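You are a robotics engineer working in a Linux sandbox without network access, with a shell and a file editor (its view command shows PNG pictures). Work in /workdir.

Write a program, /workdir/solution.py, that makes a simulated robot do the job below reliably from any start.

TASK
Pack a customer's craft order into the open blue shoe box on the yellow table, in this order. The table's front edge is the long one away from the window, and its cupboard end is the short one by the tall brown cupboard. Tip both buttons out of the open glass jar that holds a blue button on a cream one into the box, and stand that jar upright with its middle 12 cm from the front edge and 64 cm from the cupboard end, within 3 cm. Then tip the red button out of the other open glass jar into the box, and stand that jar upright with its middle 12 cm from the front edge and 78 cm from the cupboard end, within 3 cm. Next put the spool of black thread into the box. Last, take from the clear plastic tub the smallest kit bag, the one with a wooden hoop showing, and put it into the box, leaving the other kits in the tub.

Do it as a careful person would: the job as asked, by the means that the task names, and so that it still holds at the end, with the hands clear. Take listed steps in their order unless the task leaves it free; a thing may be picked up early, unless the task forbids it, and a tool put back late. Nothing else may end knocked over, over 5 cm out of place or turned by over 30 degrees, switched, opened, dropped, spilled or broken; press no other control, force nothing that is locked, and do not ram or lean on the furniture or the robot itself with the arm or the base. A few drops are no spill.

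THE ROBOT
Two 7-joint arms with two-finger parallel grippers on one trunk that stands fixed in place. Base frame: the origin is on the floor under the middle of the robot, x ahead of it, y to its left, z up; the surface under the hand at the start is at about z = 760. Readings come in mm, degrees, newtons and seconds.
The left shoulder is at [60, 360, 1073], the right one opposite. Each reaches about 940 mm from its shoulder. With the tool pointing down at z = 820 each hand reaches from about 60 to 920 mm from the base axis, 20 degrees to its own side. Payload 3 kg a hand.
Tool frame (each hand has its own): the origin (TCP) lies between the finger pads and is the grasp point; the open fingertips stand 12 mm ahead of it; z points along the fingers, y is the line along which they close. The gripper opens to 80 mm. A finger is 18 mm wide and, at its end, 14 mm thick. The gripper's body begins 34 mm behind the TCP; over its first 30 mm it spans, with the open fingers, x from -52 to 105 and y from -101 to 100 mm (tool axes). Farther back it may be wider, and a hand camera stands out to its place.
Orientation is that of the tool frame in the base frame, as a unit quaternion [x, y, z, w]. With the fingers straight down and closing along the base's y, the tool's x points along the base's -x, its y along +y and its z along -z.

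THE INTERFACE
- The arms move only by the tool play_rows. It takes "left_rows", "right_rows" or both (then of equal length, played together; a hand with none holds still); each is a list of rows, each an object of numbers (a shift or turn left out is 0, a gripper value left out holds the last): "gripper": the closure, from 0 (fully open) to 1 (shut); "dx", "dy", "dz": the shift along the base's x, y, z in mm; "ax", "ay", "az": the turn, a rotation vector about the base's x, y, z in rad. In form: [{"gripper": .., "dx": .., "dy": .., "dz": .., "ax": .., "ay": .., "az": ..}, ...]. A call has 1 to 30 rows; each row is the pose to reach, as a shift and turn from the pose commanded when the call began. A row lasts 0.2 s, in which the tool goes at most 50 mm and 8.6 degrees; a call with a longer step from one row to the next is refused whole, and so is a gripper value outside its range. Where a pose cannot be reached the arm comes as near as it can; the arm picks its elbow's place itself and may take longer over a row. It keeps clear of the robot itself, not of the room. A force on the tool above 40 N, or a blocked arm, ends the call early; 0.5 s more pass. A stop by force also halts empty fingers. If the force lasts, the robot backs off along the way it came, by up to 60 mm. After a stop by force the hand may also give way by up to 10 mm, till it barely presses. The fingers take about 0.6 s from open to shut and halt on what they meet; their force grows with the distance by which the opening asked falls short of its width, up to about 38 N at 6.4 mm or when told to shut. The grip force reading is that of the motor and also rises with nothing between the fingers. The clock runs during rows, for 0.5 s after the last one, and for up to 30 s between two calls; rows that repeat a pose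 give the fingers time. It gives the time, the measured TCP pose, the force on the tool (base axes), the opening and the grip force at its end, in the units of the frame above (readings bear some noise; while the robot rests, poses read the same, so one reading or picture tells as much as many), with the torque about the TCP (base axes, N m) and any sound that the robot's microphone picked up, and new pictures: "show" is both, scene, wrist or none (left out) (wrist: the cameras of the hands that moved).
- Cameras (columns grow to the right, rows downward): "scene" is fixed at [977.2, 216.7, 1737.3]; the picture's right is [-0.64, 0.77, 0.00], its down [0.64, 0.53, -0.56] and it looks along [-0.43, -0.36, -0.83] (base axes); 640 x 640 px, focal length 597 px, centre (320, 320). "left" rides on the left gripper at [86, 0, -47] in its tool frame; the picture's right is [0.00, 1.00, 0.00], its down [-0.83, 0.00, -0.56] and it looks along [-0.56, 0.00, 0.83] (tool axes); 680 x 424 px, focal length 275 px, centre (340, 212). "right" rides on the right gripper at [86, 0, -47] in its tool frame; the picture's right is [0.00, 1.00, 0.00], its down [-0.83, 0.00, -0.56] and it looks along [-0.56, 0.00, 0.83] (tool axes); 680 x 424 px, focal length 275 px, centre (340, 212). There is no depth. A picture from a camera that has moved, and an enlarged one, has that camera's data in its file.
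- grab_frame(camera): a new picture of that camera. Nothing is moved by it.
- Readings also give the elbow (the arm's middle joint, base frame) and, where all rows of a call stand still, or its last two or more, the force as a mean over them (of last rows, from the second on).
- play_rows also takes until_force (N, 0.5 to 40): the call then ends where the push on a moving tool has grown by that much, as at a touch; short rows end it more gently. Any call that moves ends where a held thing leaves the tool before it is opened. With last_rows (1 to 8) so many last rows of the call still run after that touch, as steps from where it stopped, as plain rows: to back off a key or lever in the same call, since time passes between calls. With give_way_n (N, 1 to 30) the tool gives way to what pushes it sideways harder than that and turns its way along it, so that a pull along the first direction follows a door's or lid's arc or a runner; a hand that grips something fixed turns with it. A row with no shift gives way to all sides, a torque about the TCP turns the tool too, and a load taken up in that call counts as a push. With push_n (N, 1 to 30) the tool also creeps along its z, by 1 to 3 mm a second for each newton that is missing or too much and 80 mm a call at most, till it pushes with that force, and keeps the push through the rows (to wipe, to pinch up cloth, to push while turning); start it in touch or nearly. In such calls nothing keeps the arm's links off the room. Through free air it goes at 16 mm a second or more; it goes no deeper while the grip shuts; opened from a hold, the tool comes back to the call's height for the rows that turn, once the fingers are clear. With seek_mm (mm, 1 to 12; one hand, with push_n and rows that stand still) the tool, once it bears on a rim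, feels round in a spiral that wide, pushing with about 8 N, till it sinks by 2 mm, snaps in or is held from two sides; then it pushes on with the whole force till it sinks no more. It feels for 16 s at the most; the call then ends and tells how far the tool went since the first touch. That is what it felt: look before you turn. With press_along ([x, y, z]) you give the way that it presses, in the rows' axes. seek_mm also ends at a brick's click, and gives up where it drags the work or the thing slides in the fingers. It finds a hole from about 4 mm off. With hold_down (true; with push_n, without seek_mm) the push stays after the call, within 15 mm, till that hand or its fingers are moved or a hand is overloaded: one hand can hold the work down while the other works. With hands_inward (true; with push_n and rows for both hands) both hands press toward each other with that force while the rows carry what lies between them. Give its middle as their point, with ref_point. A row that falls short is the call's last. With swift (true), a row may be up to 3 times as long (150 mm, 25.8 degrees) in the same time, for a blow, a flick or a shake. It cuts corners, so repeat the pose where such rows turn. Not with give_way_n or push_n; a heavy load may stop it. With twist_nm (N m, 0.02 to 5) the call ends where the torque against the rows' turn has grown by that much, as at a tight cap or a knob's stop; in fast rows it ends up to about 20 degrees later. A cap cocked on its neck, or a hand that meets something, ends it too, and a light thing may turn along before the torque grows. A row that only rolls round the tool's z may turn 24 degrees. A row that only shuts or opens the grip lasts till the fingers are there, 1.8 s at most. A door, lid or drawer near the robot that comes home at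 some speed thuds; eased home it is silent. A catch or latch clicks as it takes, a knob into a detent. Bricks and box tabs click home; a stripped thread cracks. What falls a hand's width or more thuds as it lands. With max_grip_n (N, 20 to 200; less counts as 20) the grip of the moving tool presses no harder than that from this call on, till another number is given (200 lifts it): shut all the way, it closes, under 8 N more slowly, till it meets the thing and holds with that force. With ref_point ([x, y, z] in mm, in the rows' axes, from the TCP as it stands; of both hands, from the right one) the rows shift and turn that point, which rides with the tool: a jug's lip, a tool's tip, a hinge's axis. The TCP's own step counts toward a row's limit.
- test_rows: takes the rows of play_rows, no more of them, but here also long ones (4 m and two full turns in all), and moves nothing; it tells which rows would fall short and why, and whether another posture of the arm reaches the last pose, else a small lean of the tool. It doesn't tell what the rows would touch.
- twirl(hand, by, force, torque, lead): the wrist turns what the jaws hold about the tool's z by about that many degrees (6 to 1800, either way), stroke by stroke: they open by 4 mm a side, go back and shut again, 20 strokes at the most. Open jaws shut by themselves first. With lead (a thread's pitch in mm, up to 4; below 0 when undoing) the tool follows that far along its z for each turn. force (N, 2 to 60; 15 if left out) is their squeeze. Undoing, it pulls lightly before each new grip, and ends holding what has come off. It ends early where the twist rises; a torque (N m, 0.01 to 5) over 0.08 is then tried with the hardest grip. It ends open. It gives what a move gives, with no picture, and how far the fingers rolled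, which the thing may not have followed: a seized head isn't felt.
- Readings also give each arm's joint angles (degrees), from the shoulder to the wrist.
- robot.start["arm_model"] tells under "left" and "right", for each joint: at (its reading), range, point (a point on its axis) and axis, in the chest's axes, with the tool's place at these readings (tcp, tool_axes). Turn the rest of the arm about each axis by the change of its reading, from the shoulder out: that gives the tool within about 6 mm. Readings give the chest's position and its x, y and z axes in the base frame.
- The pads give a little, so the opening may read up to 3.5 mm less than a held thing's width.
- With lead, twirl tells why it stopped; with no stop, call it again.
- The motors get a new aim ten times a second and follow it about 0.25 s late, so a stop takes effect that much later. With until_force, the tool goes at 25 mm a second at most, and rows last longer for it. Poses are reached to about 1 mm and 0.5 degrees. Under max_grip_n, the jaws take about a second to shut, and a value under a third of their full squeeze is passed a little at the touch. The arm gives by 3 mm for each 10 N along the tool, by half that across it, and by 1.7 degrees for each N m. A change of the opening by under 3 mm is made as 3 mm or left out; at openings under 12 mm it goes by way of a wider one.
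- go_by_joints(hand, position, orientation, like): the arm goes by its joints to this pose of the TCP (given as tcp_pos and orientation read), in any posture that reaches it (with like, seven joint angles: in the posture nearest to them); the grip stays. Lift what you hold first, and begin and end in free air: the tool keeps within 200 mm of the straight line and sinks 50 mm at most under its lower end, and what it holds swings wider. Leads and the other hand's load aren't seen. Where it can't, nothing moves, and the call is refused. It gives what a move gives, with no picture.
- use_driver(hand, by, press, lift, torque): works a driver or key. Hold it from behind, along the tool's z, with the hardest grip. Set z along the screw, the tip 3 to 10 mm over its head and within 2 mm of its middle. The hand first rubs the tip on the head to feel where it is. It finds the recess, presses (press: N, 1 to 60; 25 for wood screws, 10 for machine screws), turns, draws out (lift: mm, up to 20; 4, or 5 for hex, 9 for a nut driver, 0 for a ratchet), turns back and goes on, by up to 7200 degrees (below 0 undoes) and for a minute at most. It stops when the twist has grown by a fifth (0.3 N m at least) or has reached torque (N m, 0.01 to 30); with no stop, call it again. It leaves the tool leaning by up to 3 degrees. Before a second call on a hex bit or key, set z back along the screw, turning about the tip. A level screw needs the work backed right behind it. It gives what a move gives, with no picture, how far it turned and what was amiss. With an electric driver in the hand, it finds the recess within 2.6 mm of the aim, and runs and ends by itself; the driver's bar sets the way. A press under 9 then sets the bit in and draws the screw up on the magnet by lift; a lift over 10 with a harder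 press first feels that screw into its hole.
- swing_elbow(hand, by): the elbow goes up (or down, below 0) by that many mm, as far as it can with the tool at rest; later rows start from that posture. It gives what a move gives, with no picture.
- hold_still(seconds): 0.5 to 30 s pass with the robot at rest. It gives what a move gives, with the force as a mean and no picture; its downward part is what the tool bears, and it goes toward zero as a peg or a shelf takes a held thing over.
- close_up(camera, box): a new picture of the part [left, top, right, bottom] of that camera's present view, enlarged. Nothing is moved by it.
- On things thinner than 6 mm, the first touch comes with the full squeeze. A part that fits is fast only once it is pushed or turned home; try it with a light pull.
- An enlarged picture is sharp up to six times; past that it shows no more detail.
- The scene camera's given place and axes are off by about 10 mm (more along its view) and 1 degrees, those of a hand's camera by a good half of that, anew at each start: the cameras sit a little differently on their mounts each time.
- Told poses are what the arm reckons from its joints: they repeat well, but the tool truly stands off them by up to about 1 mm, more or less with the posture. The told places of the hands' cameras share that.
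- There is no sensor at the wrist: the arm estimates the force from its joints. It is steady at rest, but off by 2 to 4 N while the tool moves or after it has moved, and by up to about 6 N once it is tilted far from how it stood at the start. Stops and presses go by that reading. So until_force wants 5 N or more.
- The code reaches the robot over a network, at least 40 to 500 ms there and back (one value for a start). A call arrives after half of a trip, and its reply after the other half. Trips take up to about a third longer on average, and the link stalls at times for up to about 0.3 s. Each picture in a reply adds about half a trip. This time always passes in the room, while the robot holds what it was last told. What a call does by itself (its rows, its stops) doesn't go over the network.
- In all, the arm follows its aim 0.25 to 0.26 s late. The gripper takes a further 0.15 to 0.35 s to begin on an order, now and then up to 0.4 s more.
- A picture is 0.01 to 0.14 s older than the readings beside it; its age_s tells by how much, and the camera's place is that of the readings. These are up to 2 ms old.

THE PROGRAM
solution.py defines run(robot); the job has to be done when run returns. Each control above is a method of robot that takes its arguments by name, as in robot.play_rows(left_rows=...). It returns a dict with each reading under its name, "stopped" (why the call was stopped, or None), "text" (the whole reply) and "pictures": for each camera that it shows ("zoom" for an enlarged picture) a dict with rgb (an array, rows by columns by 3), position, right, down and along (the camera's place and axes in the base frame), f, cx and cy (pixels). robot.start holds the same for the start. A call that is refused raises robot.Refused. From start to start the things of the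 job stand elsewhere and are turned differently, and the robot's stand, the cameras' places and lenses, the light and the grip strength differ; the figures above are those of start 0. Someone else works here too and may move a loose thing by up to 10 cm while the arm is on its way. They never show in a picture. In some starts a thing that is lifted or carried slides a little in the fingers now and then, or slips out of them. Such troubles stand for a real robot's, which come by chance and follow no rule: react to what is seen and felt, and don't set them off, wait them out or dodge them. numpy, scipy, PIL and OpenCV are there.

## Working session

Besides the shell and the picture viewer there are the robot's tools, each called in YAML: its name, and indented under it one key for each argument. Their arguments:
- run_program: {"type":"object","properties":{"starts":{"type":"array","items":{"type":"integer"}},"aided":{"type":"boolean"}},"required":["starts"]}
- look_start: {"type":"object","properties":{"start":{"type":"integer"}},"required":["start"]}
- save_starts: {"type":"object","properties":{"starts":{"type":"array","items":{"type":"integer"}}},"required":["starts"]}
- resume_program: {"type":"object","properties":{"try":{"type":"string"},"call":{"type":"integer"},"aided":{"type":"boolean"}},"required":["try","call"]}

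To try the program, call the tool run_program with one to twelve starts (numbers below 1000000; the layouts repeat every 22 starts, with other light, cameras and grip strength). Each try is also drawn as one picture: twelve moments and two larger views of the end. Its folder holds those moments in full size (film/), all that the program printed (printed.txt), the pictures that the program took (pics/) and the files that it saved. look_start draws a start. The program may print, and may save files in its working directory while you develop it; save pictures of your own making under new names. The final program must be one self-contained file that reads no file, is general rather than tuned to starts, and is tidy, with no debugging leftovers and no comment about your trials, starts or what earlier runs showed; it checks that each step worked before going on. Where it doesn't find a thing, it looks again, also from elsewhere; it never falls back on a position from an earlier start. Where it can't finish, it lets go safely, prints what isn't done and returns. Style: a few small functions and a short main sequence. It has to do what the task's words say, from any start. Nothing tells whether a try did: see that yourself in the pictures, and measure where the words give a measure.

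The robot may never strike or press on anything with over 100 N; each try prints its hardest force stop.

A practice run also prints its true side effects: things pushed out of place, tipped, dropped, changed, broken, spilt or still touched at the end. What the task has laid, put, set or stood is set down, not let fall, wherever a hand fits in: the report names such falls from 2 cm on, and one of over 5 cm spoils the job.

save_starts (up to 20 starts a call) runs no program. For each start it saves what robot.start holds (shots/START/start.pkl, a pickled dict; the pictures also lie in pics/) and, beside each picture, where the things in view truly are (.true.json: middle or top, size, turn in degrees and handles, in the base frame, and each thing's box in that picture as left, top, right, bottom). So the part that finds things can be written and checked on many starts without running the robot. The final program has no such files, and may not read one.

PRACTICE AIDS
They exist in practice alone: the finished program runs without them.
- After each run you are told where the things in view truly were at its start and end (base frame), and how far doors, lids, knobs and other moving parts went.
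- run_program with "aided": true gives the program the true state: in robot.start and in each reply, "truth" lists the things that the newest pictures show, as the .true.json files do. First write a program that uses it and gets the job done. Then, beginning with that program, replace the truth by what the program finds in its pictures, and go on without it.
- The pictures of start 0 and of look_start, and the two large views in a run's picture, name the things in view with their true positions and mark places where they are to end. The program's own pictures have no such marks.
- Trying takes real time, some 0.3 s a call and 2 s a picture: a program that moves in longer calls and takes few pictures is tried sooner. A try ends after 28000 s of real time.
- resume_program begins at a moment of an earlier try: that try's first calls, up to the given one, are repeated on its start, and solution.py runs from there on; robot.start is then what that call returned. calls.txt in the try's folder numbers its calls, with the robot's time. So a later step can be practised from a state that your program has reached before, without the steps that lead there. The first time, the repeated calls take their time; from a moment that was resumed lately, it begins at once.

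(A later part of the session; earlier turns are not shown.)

View /workdir/v/a.png

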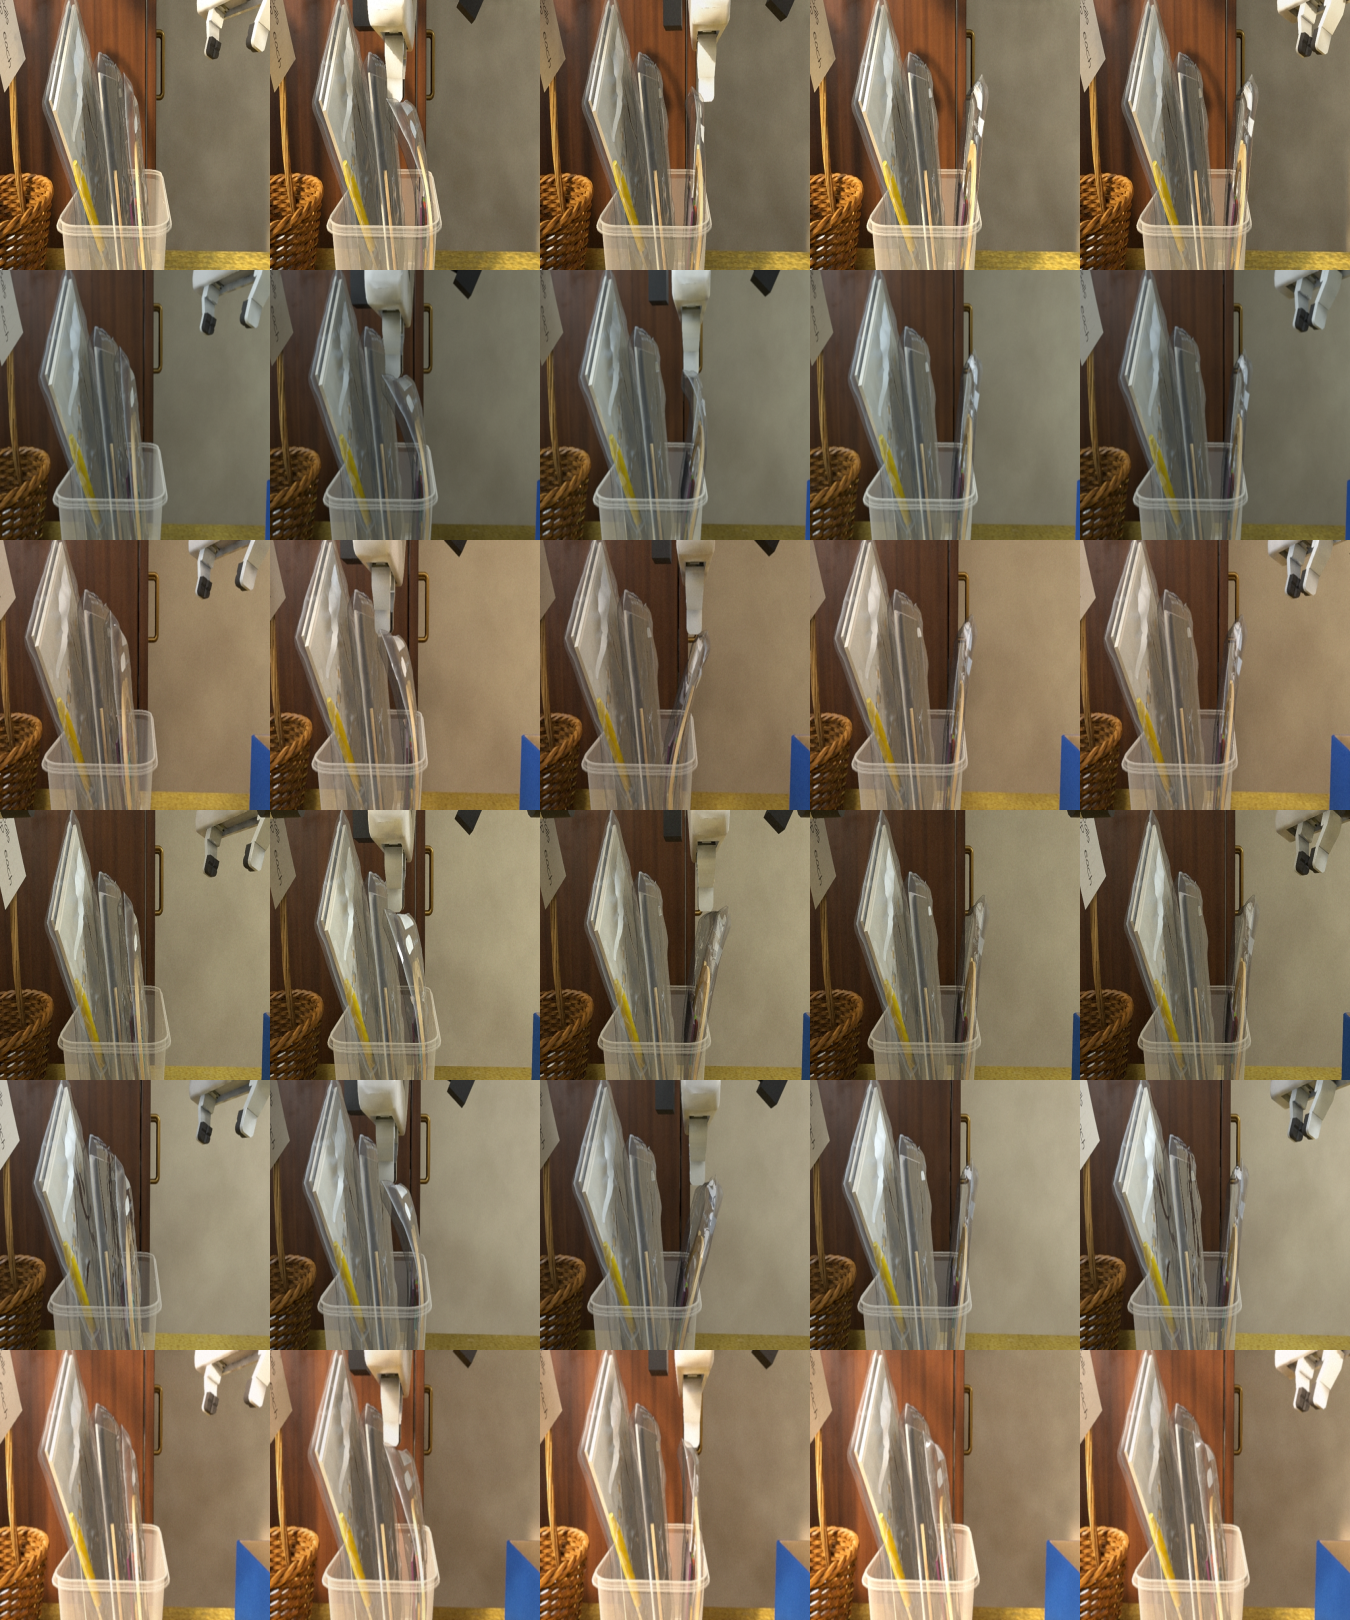

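```bash
cd /workdir && wc -l p_*.py && cat p_job.py
```

```text
   53 p_dev.py
  379 p_job.py
  367 p_job_013.py
  200 p_motion.py
  165 p_motion_v1.py
  135 p_see.py
  131 p_see_013.py
   92 p_see_v1.py
 1522 total


# ---------------------------------------------------------------- things

class Thing:
    """Something of the job, with the pose (x, y, z, turn, tilt) in which it was seen last.

    Each rest is a way in which it may stand or lie: its model, the least agreement that counts,
    its usual z, turn and tilt, and how far these may differ.
    """

    def __init__(self, name, *rests, radius=0, height=0):
        self.name, self.rests, self.radius, self.height = name, rests, radius, height
        self.rest, self.pose = rests[0], None

    def spot(self, views, near, reach):
        """Searches within reach of a place, where a weaker match will do; it takes two views to tell rests apart."""
        fits = []
        for rest in self.rests if len(views) > 1 else [self.rest]:
            model, least, usual, play = rest
            pose, score = locate(views, model, [*near[:2], *usual], [*np.broadcast_to(reach, 2), *play])
            fits.append((score / least, rest, pose))
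        match, rest, pose = max(fits, key=lambda fit: fit[0])
        if match < (0.6 if apart(pose, near) < 15 else 1):
            return False
        self.rest, self.pose = rest, pose
        return True

    def room(self, points):
        aside = np.linalg.norm((points - self.pose[:3])[:, :2], axis=1) - self.radius
        return np.maximum(aside, points[:, 2] - TABLE - self.height).min()


class Box(Thing):
    def __init__(self):
        super().__init__("the box", (BOX, 0.45, (TABLE + 116, 90, 0), (0, 90, 0)))
        self.tried = []

    def room(self, points, inside=False):
        """How far the points keep from the box, or from its walls where they are to be inside."""
        aside = (np.abs((points - self.pose[:3]) @ rot(Z, self.pose[3]))[:, :2] - [156, 96]).max(1)
        return np.maximum(-aside - 4 if inside else aside, points[:, 2] - self.pose[2]).min()

    def has(self, thing):
        return self.room(at(thing.pose, TABLE)[None], inside=True) > 0


class Jar(Thing):
    """Glass is hard to see: a jar is found by its top button, and then by the bright ring round its neck."""

    def __init__(self, name, *colours):
        super().__init__(name, (RING, 0.65, (TABLE + 72, 0, 0), (0, 0, 0)), radius=33, height=88)
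        self.contents = self.buttons = [
            Thing(f"the {colour} button", (BUTTON[colour], 1.2, (TABLE + 1.5 + 5 * (len(colours) - i), 0, 0), (0, 0, 0)))
            for i, colour in enumerate(colours)]

    def spot(self, views, near, reach):
        if not self.contents:
            return super().spot(views, near, 60)
        if not self.contents[0].spot(views, near, reach):
            return False
        self.pose = self.contents[0].pose
        return super().spot(views, self.pose, 20)


class Bench:
    """The two arms and the things that they work on."""

    def __init__(self, robot):
        self.left, self.right = self.arms = Arm(robot, "left"), Arm(robot, "right")
        self.front = Thing("the table's front edge", (EDGE, 0.55, (TABLE, 0, 0), (0, 15, 0)))
        self.end = Thing("the table's cupboard end", (EDGE, 0.55, (TABLE, 90, 0), (0, 15, 0)))
        self.box, self.jars = Box(), (Jar("the first jar", "blue", "cream"), Jar("the second jar", "red"))
        self.spool = Thing("the spool", (SPOOL, 0.72, (TABLE + 21, 0, 0), (0, 0, 0)),
                           (LYING_SPOOL, 0.75, (TABLE + 14, 90, 90), (0, 90, 0)), radius=14, height=43)
        self.kit = Thing("the kit with the hoop", (HOOP, 0.42, (TABLE + 77, 0, 92), (4, 20, 20)),
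                         (HOOP, 0.36, (TABLE + 35, 90, 0), (25, 90, 40)), (BACKING, 0.55, (TABLE + 25, 0, 0), (0, 0, 0)))

    def other(self, arm):
        return self.right if arm is self.left else self.left

    def mark(self, from_front, from_end):
        inward, along, _ = rot(Z, self.front.pose[3]).T
        corner = self.front.pose[:3] + along * (along @ (self.end.pose - self.front.pose)[:3])
        return corner + from_front * inward + from_end * along

    def room(self, pose, gap, target):
        """How far a hand in this pose keeps from the things other than its target."""
        points = pose[0] + hand_points(gap) @ pose[1].T
        return min(thing.room(points) for thing in (self.box, self.spool, *self.jars) if thing is not target)


def scan(arm, swing):
    """Views of the arm's half of the table, which also serve to calibrate its camera."""
    pictures = [arm.robot.start["pictures"][arm.side]]
    for x, y, azimuth, lean in ((580, 280, 45, 15), (750, 200, 0, 38), (610, 180, -50, 25), (540, 380, -45, 12)):
        arm.travel(*view_pose((x, arm.sign * y, TABLE), arm.sign * azimuth + swing, lean, 430 + 2 * abs(swing)))
        pictures.append(arm.picture())
    arm.balance = cloth_balance(pictures)
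    arm.mount = mount_error(pictures, arm.balance)
    return [View(picture, arm.mount, arm.balance) for picture in pictures[1:]]


def survey(bench):
    """Searches all that the arms can reach, again from elsewhere while something is missing."""
    missing = {thing: ((650, 0), (300, 550)) for thing in (bench.box, *bench.jars, bench.spool, bench.kit)}
    missing |= {bench.front: ((400, 200), (200, 0)), bench.end: ((560, -550), (0, 300))}
    for swing in (0, 20, -20):
        views = scan(bench.right, swing) + scan(bench.left, swing)
        missing = {thing: area for thing, area in missing.items() if not thing.spot(views, *area)}
        if not missing:
            return
    raise Trouble("not found: " + ", ".join(thing.name for thing in missing))


def find(arm, thing, azimuths, lean, distance):
    """Looks at the thing along these azimuths; where it isn't seen, from other sides and from farther off."""
    for swing, scale in ((0, 1), (-25, 1.5), (-25, 1), (25, 2), (25, 1)):
        views = []
        for azimuth in azimuths:
            if arm.reaches(pose := view_pose(thing.pose[:3], azimuth + swing, lean, distance * scale)):
                arm.travel(*pose)
                views += arm.look()
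        if len(views) == len(azimuths) and thing.spot(views, thing.pose, 130 * scale) and scale == 1:
            return views
    raise Trouble(f"{thing.name} is not to be seen")


def confirm(arm, thing, tolerance):
    """Makes sure, just before it matters, that nobody has moved the thing."""
    before = thing.pose
    if not thing.spot(arm.look(), before, 120) or apart(before, thing.pose) > tolerance:
        raise Trouble(f"{thing.name} is not where it was")


def stand_by(arm, box):
    """Takes the idle hand out of the way, to a place from which it watches the box."""
    find(arm, box, [-70 * arm.sign], 48, 660)


def choose(arm, options):
    """The best of these (merit, pose) that the arm reaches, also from above."""
    for _, (position, axes) in sorted(options, key=lambda option: -option[0]):
        if arm.reaches((position, axes), (at(position, CLEAR), axes)):
            return position, axes
    raise Trouble(f"the {arm.side} hand cannot get there")


# ---------------------------------------------------------------- jars

def neck_hold(bench, jar, place, views=()):
    """A hold on the neck of a jar at this place that leaves the hand room, with its camera over bare cloth."""
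    options = []
    for azimuth in range(-125, -39, 5):
        pose = at(place, TABLE + 83) - 2 * heading(azimuth), slant(azimuth, 50)
        under = at(place, TABLE) + block((-150, -70), (-25, 25), (0, 0)) @ rot(Z, azimuth).T
        bare = sum(view.sample("cloth", under[None]).mean() for view in views)
        if (room := bench.room(pose, 80, jar)) > -5:
            options.append((min(room, 20) + 10 * bare - abs(azimuth + 75) / 10, pose))
    return choose(bench.left, options)


def take_jar(bench, jar):
    arm = bench.left
    arm.grip(80)
    position, axes = neck_hold(bench, jar, jar.pose, find(arm, jar, [arm.bearing(jar.pose) - 20], 38, 260))
    arm.travel(at(position - 75 * axes[:, 2], CLEAR), axes)
    for back in (60, 0):
        arm.move((position - back * axes[:, 2], axes), step=20)
        if jar.contents:
            confirm(arm, jar.contents[0], 15)
    arm.seize(48, 62)
    arm.move((at(position, CLEAR), axes), step=30)


def tipped(roll):
    """Tool axes that tip a held jar so that its weight never twists it between the pads."""
    lean = np.degrees(np.arctan2(np.tan(np.radians(50)), np.cos(np.radians(roll))))
    return slant(-100, min(lean, 100)) @ rot(Z, -roll)


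def pour(bench, jar):
    """Tips the jar over the box, and rocks it until each button has been heard to land."""
    arm, spot = bench.left, at(bench.box.pose, CLEAR) - 55 * heading(bench.box.pose[3])

    def roll(*angles):
        arm.move(*[(spot, tipped(angle)) for angle in angles], step=35)

    roll(0, 30, 60)
    confirm(bench.right, bench.box, 15)
    landed = arm.thuds + len(jar.contents)
    roll(80, 100)
    for _ in range(3):
        if arm.thuds < landed:
            roll(130, 160, 160, 160, 160)
    jar.contents = []
    roll(130, 100, 80, 60, 30, 0)


def stand_jar(bench, jar, goal):
    arm = bench.left
    position, axes = neck_hold(bench, jar, goal)
    arm.move((at(position, CLEAR), axes), step=35)
    arm.set_down(position, axes, 80)
    jar.pose = np.r_[goal[:2], jar.pose[2:]]
    arm.move((arm.position - 60 * axes[:, 2], axes), step=20)
    views = find(arm, jar, [-50], 38, 260)
    jar.contents = [button for button in jar.buttons if button.spot(views, jar.pose, 20)]
    if jar.contents or apart(jar.pose, goal) > 15:
        raise Trouble(f"{jar.name} is not yet empty and in its place")


def empty_jar(bench, jar, from_front, from_end):
    stand_by(bench.right, bench.box)
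    if not bench.left.holds():
        take_jar(bench, jar)
    if jar.contents:
        pour(bench, jar)
    stand_jar(bench, jar, bench.mark(from_front, from_end))


# ---------------------------------------------------------------- spool

def find_spool(arm, spool):
    find(arm, spool, arm.bearing(spool.pose) + np.array([25, -25]), 36, 300)


def take_spool(bench, arm):
    spool = bench.spool
    arm.grip(64)
    bearing, lying = arm.bearing(spool.pose), spool.pose[4] > 45
    azimuths = spool.pose[3] + np.array([0, 180]) if lying else bearing + np.arange(0, 360, 15)
    options = []
    for azimuth, lean in itertools.product(azimuths, range(-40, 21, 10)):
        pose = spool.pose[:3] + 5 * Z, slant(azimuth, lean)
        if (room := bench.room(pose, 64, spool)) > 0:
            options.append((min(room, 20) - abs(lean) / 2 + 3 * heading(azimuth) @ heading(bearing), pose))
    position, axes = choose(arm, options)
    arm.travel(at(position, CLEAR), axes)
    arm.move((position + 45 * Z, axes), step=30)
    confirm(arm, spool, 6)
    arm.move((position, axes), step=15)
    arm.seize(10, 34)
    arm.move((at(position, CLEAR), axes), step=30)


def spool_place(bench, arm):
    """A pose low in the box, towards the end that the kit leaves free, with the spool as it stood."""
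    box, (source, held) = bench.box, arm.source
    turn, held_lean, hand = box.pose[3], -np.degrees(np.arcsin(held[2, 0])), hand_points(60)
    options = []
    for azimuth, lean, aside in itertools.product((turn - 90, turn + 90), range(-30, 21, 10), range(-56, 57, 4)):
        position = at(box.pose, source[2] + 4) + 50 * heading(turn) + aside * heading(azimuth)
        axes = rot(heading(turn - 90), 14) @ slant(azimuth, lean)
        if (room := box.room(position + hand @ axes.T, inside=True)) > 3:
            fresh = min([30] + [apart(position, tried) for tried in box.tried])
            merit = room + fresh - abs(lean - held_lean) / 4 - abs(aside) / 50 + np.cos(np.radians(azimuth))
            options.append((merit, (position, axes)))
    return choose(arm, options)


def pack_spool(bench):
    box, spool = bench.box, bench.spool
    arm = min(bench.arms, key=lambda arm: (not arm.holds(), apart(arm.linkage.points[0], spool.pose)))
    stand_by(bench.other(arm), box)
    if not arm.holds():
        find_spool(arm, spool)
        if box.has(spool):
            return
        take_spool(bench, arm)
    find(arm, box, [arm.bearing(box.pose)], 34, 400)
    position, axes = spool_place(bench, arm)
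    arm.travel(at(position, CLEAR), axes)
    arm.move((at(position, box.pose[2] + 45), axes), step=25)
    confirm(bench.other(arm), box, 15)
    box.tried.append(position)
    arm.set_down(position, axes, 60)
    spool.pose = np.r_[position + 15 * heading(box.pose[3]), 0, 0]
    find_spool(arm, spool)
    if not box.has(spool):
        raise Trouble("the spool is not in the box")


# ---------------------------------------------------------------- kit

def take_kit(bench):
    """Slips one finger between the bag's top and the kit behind it, and pinches the bag above its hoop."""
    arm, kit = bench.right, bench.kit
    if kit.pose[4] < 45:
        raise Trouble("the kit lies flat")
    arm.grip(50)
    frame = rot(Z, kit.pose[3])
    axes = frame @ rot(Y, -22) @ slant(90, 0)
    origin = kit.pose[:3] - 6 * frame[:, 1] - axes @ [0, -25, 12]
    way = [(origin + frame @ [behind, 0, above], axes)
           for behind, above in ((-14, 222), (6, 147), (8, 122), (32, 117), (29, 103), (18, 88), (14, 81))]
    arm.travel(*way[0])
    arm.move(way[1])
    arm.move(*way[2:], step=8)
    arm.seize(0.5, 8)
    arm.move((arm.position + frame @ [16, 0, 50], frame @ rot(Y, -10) @ slant(90, 0)),
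             (at(arm.position + 16 * frame[:, 0], TABLE + 325), frame @ slant(90, 0)), step=20)


def lay_kit(bench):
    """Stands the bag at one end of the box and lowers it onto its face, so its curled top springs off the pad."""
    arm, box = bench.right, bench.box

    def pose(along, height, lean, trail):
        frame = rot(Z, box.pose[3])
        return at(box.pose, TABLE + height) + frame @ [along, -0.6 * lean, 0], frame @ rot(Y, trail) @ slant(-90, -lean)

    arm.rise(TABLE + 325)
    arm.move(pose(-55, 325, 0, 22), step=20)
    confirm(bench.left, box, 15)
    arc = [pose(147 * np.sin(angle) - 140, 17 + 147 * np.cos(angle), 10.4 * angle, 21 * (1.35 - angle))
           for angle in np.linspace(0.3, 1.35, 7)]
    arm.move(pose(-65, 260, 0, 22), pose(-95, 185, 0, 22), *arc, step=20)
    arm.grip(50)
    arm.move(pose(5, 110, 14, 0), step=15)
    bench.kit.pose = np.r_[pose(-80, 20, 0, 0)[0], box.pose[3], 0]


def pack_kit(bench):
    stand_by(bench.left, bench.box)
    if not bench.right.holds():
        find(bench.right, bench.kit, [-35, 20], 55, 280)
        if bench.box.has(bench.kit):
            return
        take_kit(bench)
    lay_kit(bench)
    find(bench.right, bench.kit, [-20, 20], 15, 380)
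    if not bench.box.has(bench.kit):
        raise Trouble("the kit is not in the box")


# ---------------------------------------------------------------- the job

def persist(bench, step, *arguments):
    """Does a step; after a mishap it frees the hands and takes the step up again."""
    for _ in range(5):
        try:
            return step(bench, *arguments)
        except (Trouble, bench.left.robot.Refused) as trouble:
            print("Mishap:", trouble)
            for arm in bench.arms:
                if not arm.holds():
                    arm.grip(max(arm.gap, 40))
                arm.rise()
    raise Trouble


def withdraw(arm):
    """Puts back what the hand still holds, and lifts it clear of the table."""
    try:
        if arm.holds():
            position, axes = arm.source
            arm.move((at(position, max(arm.position[2], CLEAR)), axes))
            arm.set_down(position, axes, min(arm.gap + 30, 80))
        arm.travel(np.array([480, 330 * arm.sign, TABLE + 420]), slant(0, 0))
    except Trouble as trouble:
        print("Mishap:", trouble)


def run(robot):
    bench = Bench(robot)
    steps = [("finding the things", survey),
             ("emptying and standing the first jar", empty_jar, bench.jars[0], 120, 640),
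             ("emptying and standing the second jar", empty_jar, bench.jars[1], 120, 780),
             ("packing the spool", pack_spool),
             ("packing the kit", pack_kit)]
    try:
        while steps:
            persist(bench, *steps[0][1:])
            print("Done:", steps.pop(0)[0])
    except Trouble:
        print("Not done:", "; ".join(step[0] for step in steps))
    for arm in bench.arms:
        withdraw(arm)
```

```bash
cd /workdir && cat p_motion.py && cat p_dev.py
```

```text
"""Packs the craft order into the shoe box. Lengths are in mm and angles in degrees, in the base frame."""
import itertools

import cv2
import numpy as np
from scipy.optimize import differential_evolution, least_squares
from scipy.spatial.transform import Rotation

TABLE = 760.0
CLEAR = TABLE + 225
X, Y, Z = np.eye(3)
EYE = np.array([86.0, 0.0, -47.0])
LENS = np.array([[0, -0.8277, -0.5612], [1, 0, 0], [0, -0.5612, 0.8277]])


class Trouble(Exception):
    """A step went wrong; it may be tried again after a new look."""


# ---------------------------------------------------------------- geometry

def rot(axis, angle):
    return Rotation.from_rotvec(np.radians(angle) * axis / np.linalg.norm(axis)).as_matrix()


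def heading(azimuth):
    return rot(Z, azimuth)[:, 0]


def at(point, z):
    return np.array([point[0], point[1], z], float)


def apart(a, b):
    return np.hypot(a[0] - b[0], a[1] - b[1])


def slant(azimuth, lean):
    """Tool axes leaning from straight down towards the azimuth; above 0 the camera is on the low side."""
    return rot(Z, azimuth) @ rot(Y, 180 - lean)


def view_pose(target, azimuth, lean, distance):
    """Tool pose whose camera sees the target from this distance, leaning so far from straight down."""
    axes = slant(azimuth, lean - 34)
    return np.asarray(target, float) - axes @ (distance * LENS[:, 2] + EYE), axes


def block(*spans):
    ticks = [np.linspace(a, b, int(abs(b - a) // 14) + 2) for a, b in spans]
    return np.stack(np.meshgrid(*ticks), -1).reshape(-1, 3)


def hand_points(gap):
    """The gripper, its camera and the wrist, with their way in, as points in the tool frame."""
    wrist = block((-50, 50), (-50, 50), (-100, -260))
    parts = [block((-22, 22), (-101, 101), (-34, -48)), block((-31, 31), (-102, 102), (-50, -160)),
             block((-52, -30), (-20, 20), (-36, -70)), block((78, 110), (-17, 17), (-50, -146)),
             block((30, 80), (-8, 8), (-75, -100)), wrist[np.hypot(wrist[:, 0], wrist[:, 1]) < 56]]
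    for side in (-1, 1):
        parts.append(block((-9, 9), (side * gap / 2, side * (gap / 2 + 14)), (12, -8)))
        parts.append(block((-10, 10), (side * gap / 2, side * (gap / 2 + 26)), (-20, -34)))
    return np.vstack(parts)


# ---------------------------------------------------------------- arms

class Linkage:
    """One arm's joints, to choose postures that stay well inside their ranges."""

    def __init__(self, start, side):
        model, chest = start["arm_model"][side], np.array(start["chest position"])
        self.zero, self.tool = np.array(model["at"]), np.array(model["tool_axes"]).T
        self.low, self.high = np.array(model["range"]).T
        self.points, self.tcp = model["point"] + chest, model["tcp"] + chest
        self.axes = model["axis"] / np.linalg.norm(model["axis"], axis=1, keepdims=True)

    def forward(self, joints):
        turn, shift, points, axes = np.eye(3)[None], np.zeros((len(joints), 3)), [], []
        for point, axis, angle in zip(self.points, self.axes, np.radians(joints - self.zero).T):
            points.append(turn @ point + shift)
            turn = turn @ Rotation.from_rotvec(np.outer(angle, axis)).as_matrix()
            axes.append(turn @ axis)
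            shift = points[-1] - turn @ point
        return turn @ self.tcp + shift, turn @ self.tool, np.stack(points, 1), np.stack(axes, 1)

    def posture(self, position, tool, near):
        """Joint angles for the pose with the elbow high, or None where it is out of reach."""
        seeds = itertools.product((-40, 0, 40), [35], (-30, 0, 30), [110], (-110, 0, 110), [60], (-160, -45, 70))
        joints = np.array([near, *seeds], float)
        for _ in range(30):
            tcp, turn, points, axes = self.forward(joints)
            miss = np.hstack([(position - tcp) / 300, Rotation.from_matrix(tool @ turn.mT).as_rotvec()])
            rates = np.concatenate([np.cross(axes, tcp[:, None] - points) / 300, axes], 2)
            step = np.degrees(rates @ np.linalg.solve(rates.mT @ rates + 1e-3 * np.eye(6), miss[..., None]))[..., 0]
            step /= np.maximum(1, np.abs(step).max(1, keepdims=True) / 25)
            joints = np.clip(joints + step, self.low + [8, 8, 8, 32, 8, 8, 8], self.high - 8)
        margin = np.minimum(joints - self.low, self.high - joints).min(1)
        merit = np.minimum(margin, 30) + points[:, 3, 2] / 8 - np.abs(joints - near).mean(1) / 4
        merit[np.linalg.norm(miss, axis=1) > 0.004] = -np.inf
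        return joints[np.argmax(merit)] if np.isfinite(merit.max()) else None


class Arm:
    def __init__(self, robot, side):
        self.robot, self.side, self.linkage = robot, side, Linkage(robot.start, side)
        self.sign = 1 if side == "left" else -1
        self.mount, self.balance, self.source, self.thuds = np.zeros(6), 0.0, None, 0
        self.read(robot.start)

    def read(self, reply):
        self.position = np.array(reply[self.side + "_tcp_pos"])
        self.axes = Rotation.from_quat(reply[self.side + "_orientation"]).as_matrix()
        self.gap, self.joints = reply[self.side + "_finger_gap"], np.array(reply[self.side + "_joint angles"])
        self.thuds += reply["text"].count("thud")
        return reply["stopped"]

    def picture(self):
        return self.robot.grab_frame(camera=self.side)["pictures"][self.side]

    def look(self):
        return [View(self.picture(), self.mount, self.balance)]

    def bearing(self, point):
        return np.degrees(np.arctan2(*(point[:3] - self.linkage.points[0])[1::-1]))

    def reaches(self, *poses):
        return all(self.linkage.posture(*pose, self.joints) is not None for pose in poses)

    def play(self, poses, gap=None, **options):
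        changes = [(*(position - self.position), *Rotation.from_matrix(axes @ self.axes.T).as_rotvec())
                   for position, axes in poses]
        rows = [dict(zip(("dx", "dy", "dz", "ax", "ay", "az"), map(float, change))) for change in changes]
        if gap is not None:
            rows[0]["gripper"] = 1 - gap / 80
        return self.read(self.robot.play_rows(**{self.side + "_rows": rows}, **options))

    def glide(self, *way, step=40, **options):
        """Goes straight from pose to pose; returns why it stopped early, if it did."""
        poses = []
        for (p, a), (q, b) in itertools.pairwise([(self.position, self.axes), *way]):
            turn = Rotation.from_matrix(b @ a.T).as_rotvec()
            count = int(max(np.linalg.norm(q - p) / step, np.degrees(np.linalg.norm(turn)) / 8)) + 1
            poses += [(p + (q - p) * t, Rotation.from_rotvec(turn * t).as_matrix() @ a)
                      for t in np.arange(1, count + 1) / count]
        for first in range(0, len(poses), 30):
            if stopped := self.play(poses[first:first + 30], **options):
                return stopped

    def move(self, *way, **options):
        stopped = self.glide(*way, **options)
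        position, axes = way[-1]
        off = np.degrees(Rotation.from_matrix(axes @ self.axes.T).magnitude())
        if stopped or np.linalg.norm(position - self.position) > 6 or off > 5:
            raise Trouble(stopped or f"the {self.side} hand fell short")

    def rise(self, height=CLEAR):
        if self.position[2] < height - 40:
            self.glide((at(self.position, height), self.axes), step=25)

    def travel(self, position, axes):
        """Goes through free air into a good posture."""
        joints = self.linkage.posture(position, axes, self.joints)
        if joints is None:
            raise Trouble(f"the {self.side} hand cannot reach there")
        self.rise()
        try:
            stopped = self.read(self.robot.go_by_joints(
                hand=self.side, position=position.tolist(), like=joints.tolist(),
                orientation=Rotation.from_matrix(axes).as_quat().tolist()))
        except self.robot.Refused:
            return self.move((position, axes))
        if stopped:
            raise Trouble(stopped)

    def grip(self, gap):
        self.source = None
        if abs(gap - self.gap) > 2:
            self.read(self.robot.play_rows(**{self.side + "_rows": [{"gripper": 1 - gap / 80}]}))

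    def seize(self, thinnest, thickest):
        """Shuts the fingers, and opens them again unless they hold something of this width."""
        opening = min(self.gap, 80)
        self.grip(0)
        if not thinnest < self.gap < thickest:
            self.grip(opening)
            raise Trouble("the fingers did not get a proper hold")
        self.source = self.position, self.axes

    def holds(self):
        return self.source is not None and self.gap > 0.5

    def set_down(self, position, axes, opening):
        """Lowers the load till it stands, at about this pose; the fingers sink a little as they open, to unhook."""
        self.move((position + 35 * Z, axes), step=25)
        self.glide((position - 12 * Z, axes), step=5, until_force=6)
        if self.position[2] > position[2] + 22:
            raise Trouble("something lies in the way")
        self.play([(self.position - 2 * Z, self.axes)], opening)
        self.grip(opening)

# ---- dev hooks
import pickle, sys
KEYS = {'the box': 'shoe box', 'jar': 'tall jam jar', 'button': 'coat button', 'spool': 'thread spool', 'hoop': 'dream catcher kit'}
VERBOSE = []
def note(*a):
    VERBOSE.append(' '.join(map(str, a))); open('log.txt', 'w').write('\n'.join(VERBOSE) + '\n')
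class Spy:
    def __init__(s, robot):
        s.robot, s.start, s.Refused, s.n, s.last = robot, robot.start, robot.Refused, 0, robot.start
        Spy.truth = robot.start.get('truth') or []; Spy.all = list(Spy.truth)
        pickle.dump(robot.start, open('00_start.pkl', 'wb'))
    def __getattr__(s, name):
        def call(**kw):
            s.n += 1
            f = sys._getframe(1); names = []
            while f and len(names) < 6:
                if f.f_code.co_name not in ('play', 'glide', 'move', 'travel', 'grip', 'look', 'picture', 'call', 'roll', '<genexpr>', '<lambda>'): names.append(f.f_code.co_name)
                f = f.f_back
            who = '-'.join(n for n in names[:2][::-1] if n != 'persist')
            try: r = getattr(s.robot, name)(**kw)
            except s.Refused as e:
                note(f'#{s.n} {who} {name} REFUSED {e}'); raise
            if name in ('grab_frame', 'close_up'):
                cam = kw['camera']; T = Spy.truth = r.get('truth') or []; Spy.all += T; side = cam if cam != 'scene' else 'left'; q = s.last
                p, A = np.array(q[side + '_tcp_pos']), Rotation.from_quat(q[side + '_orientation']).as_matrix()
                pickle.dump(dict(pic=r['pictures'][cam if name == 'grab_frame' else 'zoom'], cam=cam, p=p, R=A, gap=q[side + '_finger_gap'], truth=T, mount=ARMS[side].mount, balance=ARMS[side].balance), open(f'{s.n:03d}_{who}.pkl', 'wb'))
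                seen = [f"{t['name'].split()[-1]}{[int(x) for x in t['centre']]}".replace(' ', '') + (f"t{t['tilt']}" if t.get('tilt') else '') for t in T if 'centre' in t and any(k in t['name'] for k in ('shoe box', 'jam jar', 'coat button', 'thread spool', 'dream'))]
                seen, s.seen = [x for x in seen if x not in s.__dict__.get('seen', set())], s.__dict__.get('seen', set()) | set(seen)
                note(f'#{s.n} {who} look {cam}', *seen)
            elif name != 'test_rows':
                s.last = r; h = kw.get('hand') or ('right' if 'right_rows' in kw else 'left')
                note(f"#{s.n} {who} {name[:4]} {h[0]} t={r['time_s']} p={[round(x) for x in r[h + '_tcp_pos']]} Fz={r[h + '_contact_force'][2]} gap={r[h + '_finger_gap']}/{r[h + '_grip_force']} q={[int(x) for x in r[h + '_joint angles']]}".replace(', ', ','), (r['stopped'] or '')[:100], *[l for l in r['text'].split('\n') if 'heard' in l])
            return r
        return call
_locate, _init, _print, ARMS = locate, Arm.__init__, print, {}
def init(self, robot, side): _init(self, robot, side); ARMS[side] = self
Arm.__init__ = init
def print(*a): note('>>', *a); _print(*a)
def locate(views, model, guess, spans):
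    pose, score = _locate(views, model, guess, spans)
    name = getattr(sys._getframe(1).f_locals.get('self'), 'name', '?'); key = next((v for k, v in KEYS.items() if k in name), None)
    T = [t for t in (Spy.all if len(views) > 1 else Spy.truth) if t['name'] == key]; err = ''
    if T:
        t = min(T, key=lambda t: apart(t['centre'], pose)); err = f"err={(pose[:2] - t['centre'][:2]).round().astype(int).tolist()}" + (f" dyaw={pose[3] - t['yaw'] % 180:.1f}" if 'box' in name else '')
    if 'table' in name:
        T = [t for t in Spy.all if t['name'] == 'yellow table']; k = int('end' in name)
        if T: err = f"err={pose[k] - T[0]['top'][k] + (160, 860)[k]:.0f} turn={pose[3]:.1f}"
    note(f'    SPOT {name} {pose.round().astype(int).tolist()} s={score:.2f} {err}'.replace(', ', ','))
    return pose, score
_run = run
def run(robot):
    _run(Spy(robot))
```

```bash
cd /workdir && cat p_see.py
```

```text
# ---------------------------------------------------------------- seeing

# Limits of yellowness, warmth and lightness (see View.tones), once the cloth has been balanced to CLOTH.
CLOTH = (0.59, 0.92, 0.0)
COLOURS = {"cloth": ((0.33, 9), (0.3, 9), (-9, 9)), "card": ((-0.14, 0.3), (0.33, 9), (-9, 9)),
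           "blue": ((-9, 9), (-9, -0.15), (-1.7, 9)), "red": ((-9, -0.25), (0.45, 9), (-1.1, 9)),
           "white": ((-0.2, 0.25), (-0.25, 0.35), (-0.15, 9)), "black": ((-0.45, 9), (-0.3, 1.05), (-9, -0.95)),
           "wood": ((-0.06, 0.33), (0.33, 9), (-0.9, 9)), "cream": ((-0.2, 0.3), (-0.1, 0.55), (-0.7, 9)),
           "purple": ((-9, -0.4), (-0.1, 0.42), (-9, 9))}


class View:
    """A picture with its camera's corrected place."""

    def __init__(self, picture, mount=np.zeros(6), balance=0.0):
        axes = np.column_stack([picture["right"], picture["down"], picture["along"]])
        self.eye = picture["position"] + axes @ mount[:3]
        self.axes = axes @ Rotation.from_rotvec(mount[3:] / 300).as_matrix()
        self.focal, self.middle = picture["f"], np.array([picture["cx"], picture["cy"]]) - 0.5
        self.rgb, self.balance, self.cues = picture["rgb"], balance, {}

    def rays(self, pixels):
        return np.column_stack([(pixels - self.middle) / self.focal, np.ones(len(pixels))]) @ self.axes.T

    def on_table(self, pixels):
        rays = self.rays(pixels)
        return self.eye + rays * (TABLE - self.eye[2]) / rays[:, 2:]

    def pixels(self, points):
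        seen = (points - self.eye) @ self.axes
        return seen[..., :2] / np.maximum(seen[..., 2:], 1e-3) * self.focal + self.middle

    def tones(self):
        red, green, blue = cv2.split(np.log(cv2.GaussianBlur(self.rgb.astype(np.float32), (0, 0), 0.7) + 4))
        return np.dstack([2.2 * green - 1.2 * red - blue, red - blue, green]) - np.float32(self.balance)

    def cue(self, name):
        """For each pixel, how well it matches a colour, or how much more golden it is than its surroundings."""
        if name not in self.cues and name == "gold":
            gold = self.tones() @ np.float32([-1.8, 0.8, 0])
            self.cues[name] = np.tanh(12 * (gold - cv2.GaussianBlur(gold, (0, 0), 4)))
        elif name not in self.cues:
            tones, (low, high) = self.tones(), np.float32(COLOURS[name]).T
            self.cues[name] = np.clip(0.5 + np.minimum(tones - low, high - tones) / 0.2, 0, 1).prod(2)
        return self.cues[name]

    def sample(self, name, points):
        return cv2.remap(self.cue(name), np.float32(self.pixels(points)), None, cv2.INTER_LINEAR,
                         borderMode=cv2.BORDER_REPLICATE)


def circles(radii, z=0, count=24):
    turns = np.linspace(0, 2 * np.pi, count, endpoint=False)
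    return np.vstack([np.column_stack([r * np.cos(turns), r * np.sin(turns), np.full(count, z)]) for r in radii])


def frames(*margins):
    square = block((-35, 35), (-21, 21), (0, 0))[::2] / [35, 21, 1]
    square = np.vstack([square[np.abs(square[:, 0]) == 1] * [1, 0.9, 0], square[np.abs(square[:, 1]) == 1] * [0.9, 1, 0]])
    return np.vstack([square * [152 + margin, 92 + margin, 0] for margin in margins])


def lines(*margins):
    return np.vstack([block((margin, margin), (-140, 140), (0, 0))[::2] for margin in margins])


# A model lists points about a thing's middle, with the cue that speaks for (+) or against (-) it there.
BOX = [("card", 0.7, frames(-3, -7, -15, -40)), ("blue", -0.7, frames(-3, -7, -15)),
       ("card", -0.7, frames(3, 7, 15, 40)), ("blue", 0.7, frames(3, 7, 15))]
RING = [("gold", 1, circles([28.7], count=72)), ("gold", -1, circles([23, 34], count=48))]
BUTTON = {colour: [(colour, 1, circles([5, 10], count=12)), (colour, -1.5, circles([19, 26], count=12)),
                   ("cloth", 1, circles([22, 34], count=12)), ("cloth", -1, circles([8], count=12))]
          for colour in ("blue", "cream", "red")}
SPOOL = [("white", 0.5, circles([7, 11], 21, 12)), ("white", -0.5, circles([17, 21], 21, 12)),
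         ("black", 0.5, block((-6, 6), (-6, 6), (-12, 0))), ("black", -0.5, circles([26], -6, 16)),
         ("cloth", 0.3, circles([32], 0, 16)), ("cloth", -0.3, circles([5], 0, 8))]
THREAD, FLANGES = block((-10, -10), (-5, 5), (-11, 11)), np.vstack([block((-12, -12), (-4, 4), (z, z)) for z in (-20, 20)])
BESIDE = np.vstack([block((0, 0), (y, y), (-14, 14)) for y in (-22, 22)])
LYING_SPOOL = [("black", 0.5, THREAD), ("black", -0.5, np.vstack([FLANGES, FLANGES * [1, 1, 1.4], BESIDE])),
               ("white", 0.5, FLANGES), ("white", -0.5, np.vstack([THREAD, BESIDE])),
               ("cloth", 0.3, BESIDE), ("cloth", -0.3, np.vstack([THREAD, FLANGES]))]
HOOP = [("wood", 1, circles([54.5, 59, 64], count=36)), ("wood", -1, circles([42, 49.5, 69], count=36))]
BACKING = [("purple", 1, circles([10, 22, 34], count=12)), ("purple", -1, circles([90]))]
EDGE = [("cloth", 1, lines(1.5, 5, 12, 30)), ("cloth", -1, lines(-1.5, -5, -12, -40, -100))]


def agreement(views, model, poses):
    """How well the model fits at each pose (x, y, z, turn, tilt), in the two pictures that show it best."""
    turned, scores = Rotation.from_euler("ZY", poses[:, 3:], degrees=True).as_matrix().mT, 0
    for cue, weight, points in model:
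        placed = points @ turned + poses[:, None, :3]
        scores += weight * np.array([view.sample(cue, placed).mean(1) for view in views])
    return np.sort(scores, 0)[-2:].mean(0)


def locate(views, model, guess, spans):
    """The pose that fits best within the spans round the guess, and its agreement."""
    low, high = np.subtract(guess, spans), np.add(guess, spans)
    batches = np.random.default_rng(0).uniform(low, high, (8 * len(views), 1000, 5))
    order = np.argsort(-np.concatenate([agreement(views, model, poses) for poses in batches]))
    best = differential_evolution(
        lambda poses: -agreement(views, model, poses.T), list(zip(low, high)), maxiter=60, tol=0.003, seed=0,
        init=np.vstack(batches)[order[:60]], recombination=0.9, mutation=(0.2, 0.9),
        polish=False, vectorized=True, updating="deferred")
    return best.x, -best.fun


def cloth_balance(pictures):
    tones = np.vstack([View(picture).tones()[::4, ::4].reshape(-1, 3) for picture in pictures])
    return np.median(tones[(tones[:, 0] > 0.3) & (tones[:, 1] > 0.5)], 0) - CLOTH


def mount_error(pictures, balance):
    """The shift and turn of a hand's camera that makes the cloth's weave coincide in all its pictures."""
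    sift, features, pairs = cv2.SIFT_create(3000, contrastThreshold=0.01), [], []
    for picture in pictures:
        cloth = np.uint8(View(picture, balance=balance).cue("cloth") > 0.5)
        keys, looks = sift.detectAndCompute(cv2.cvtColor(picture["rgb"], cv2.COLOR_RGB2GRAY), cloth)
        if len(keys) > 10:
            features.append((picture, np.array([key.pt for key in keys]) - 0.25, looks))
    for (one, spots, looks), (two, other_spots, other_looks) in itertools.combinations(features, 2):
        same = np.array([(a.queryIdx, a.trainIdx) for a, b in cv2.BFMatcher().knnMatch(looks, other_looks, k=2)
                         if a.distance < 0.8 * b.distance], int).reshape(-1, 2)
        pairs.append((one, spots[same[:, 0]], two, other_spots[same[:, 1]]))

    def misfit(mount):
        return np.concatenate([mount / 20] + [(View(one, mount).on_table(a) - View(two, mount).on_table(b)).ravel()
                                              for one, a, two, b in pairs])

    mount = np.zeros(6)
    for scale in (5, 1.5, 0.5):
        mount = least_squares(misfit, mount, loss="cauchy", f_scale=scale).x
    return mount
```

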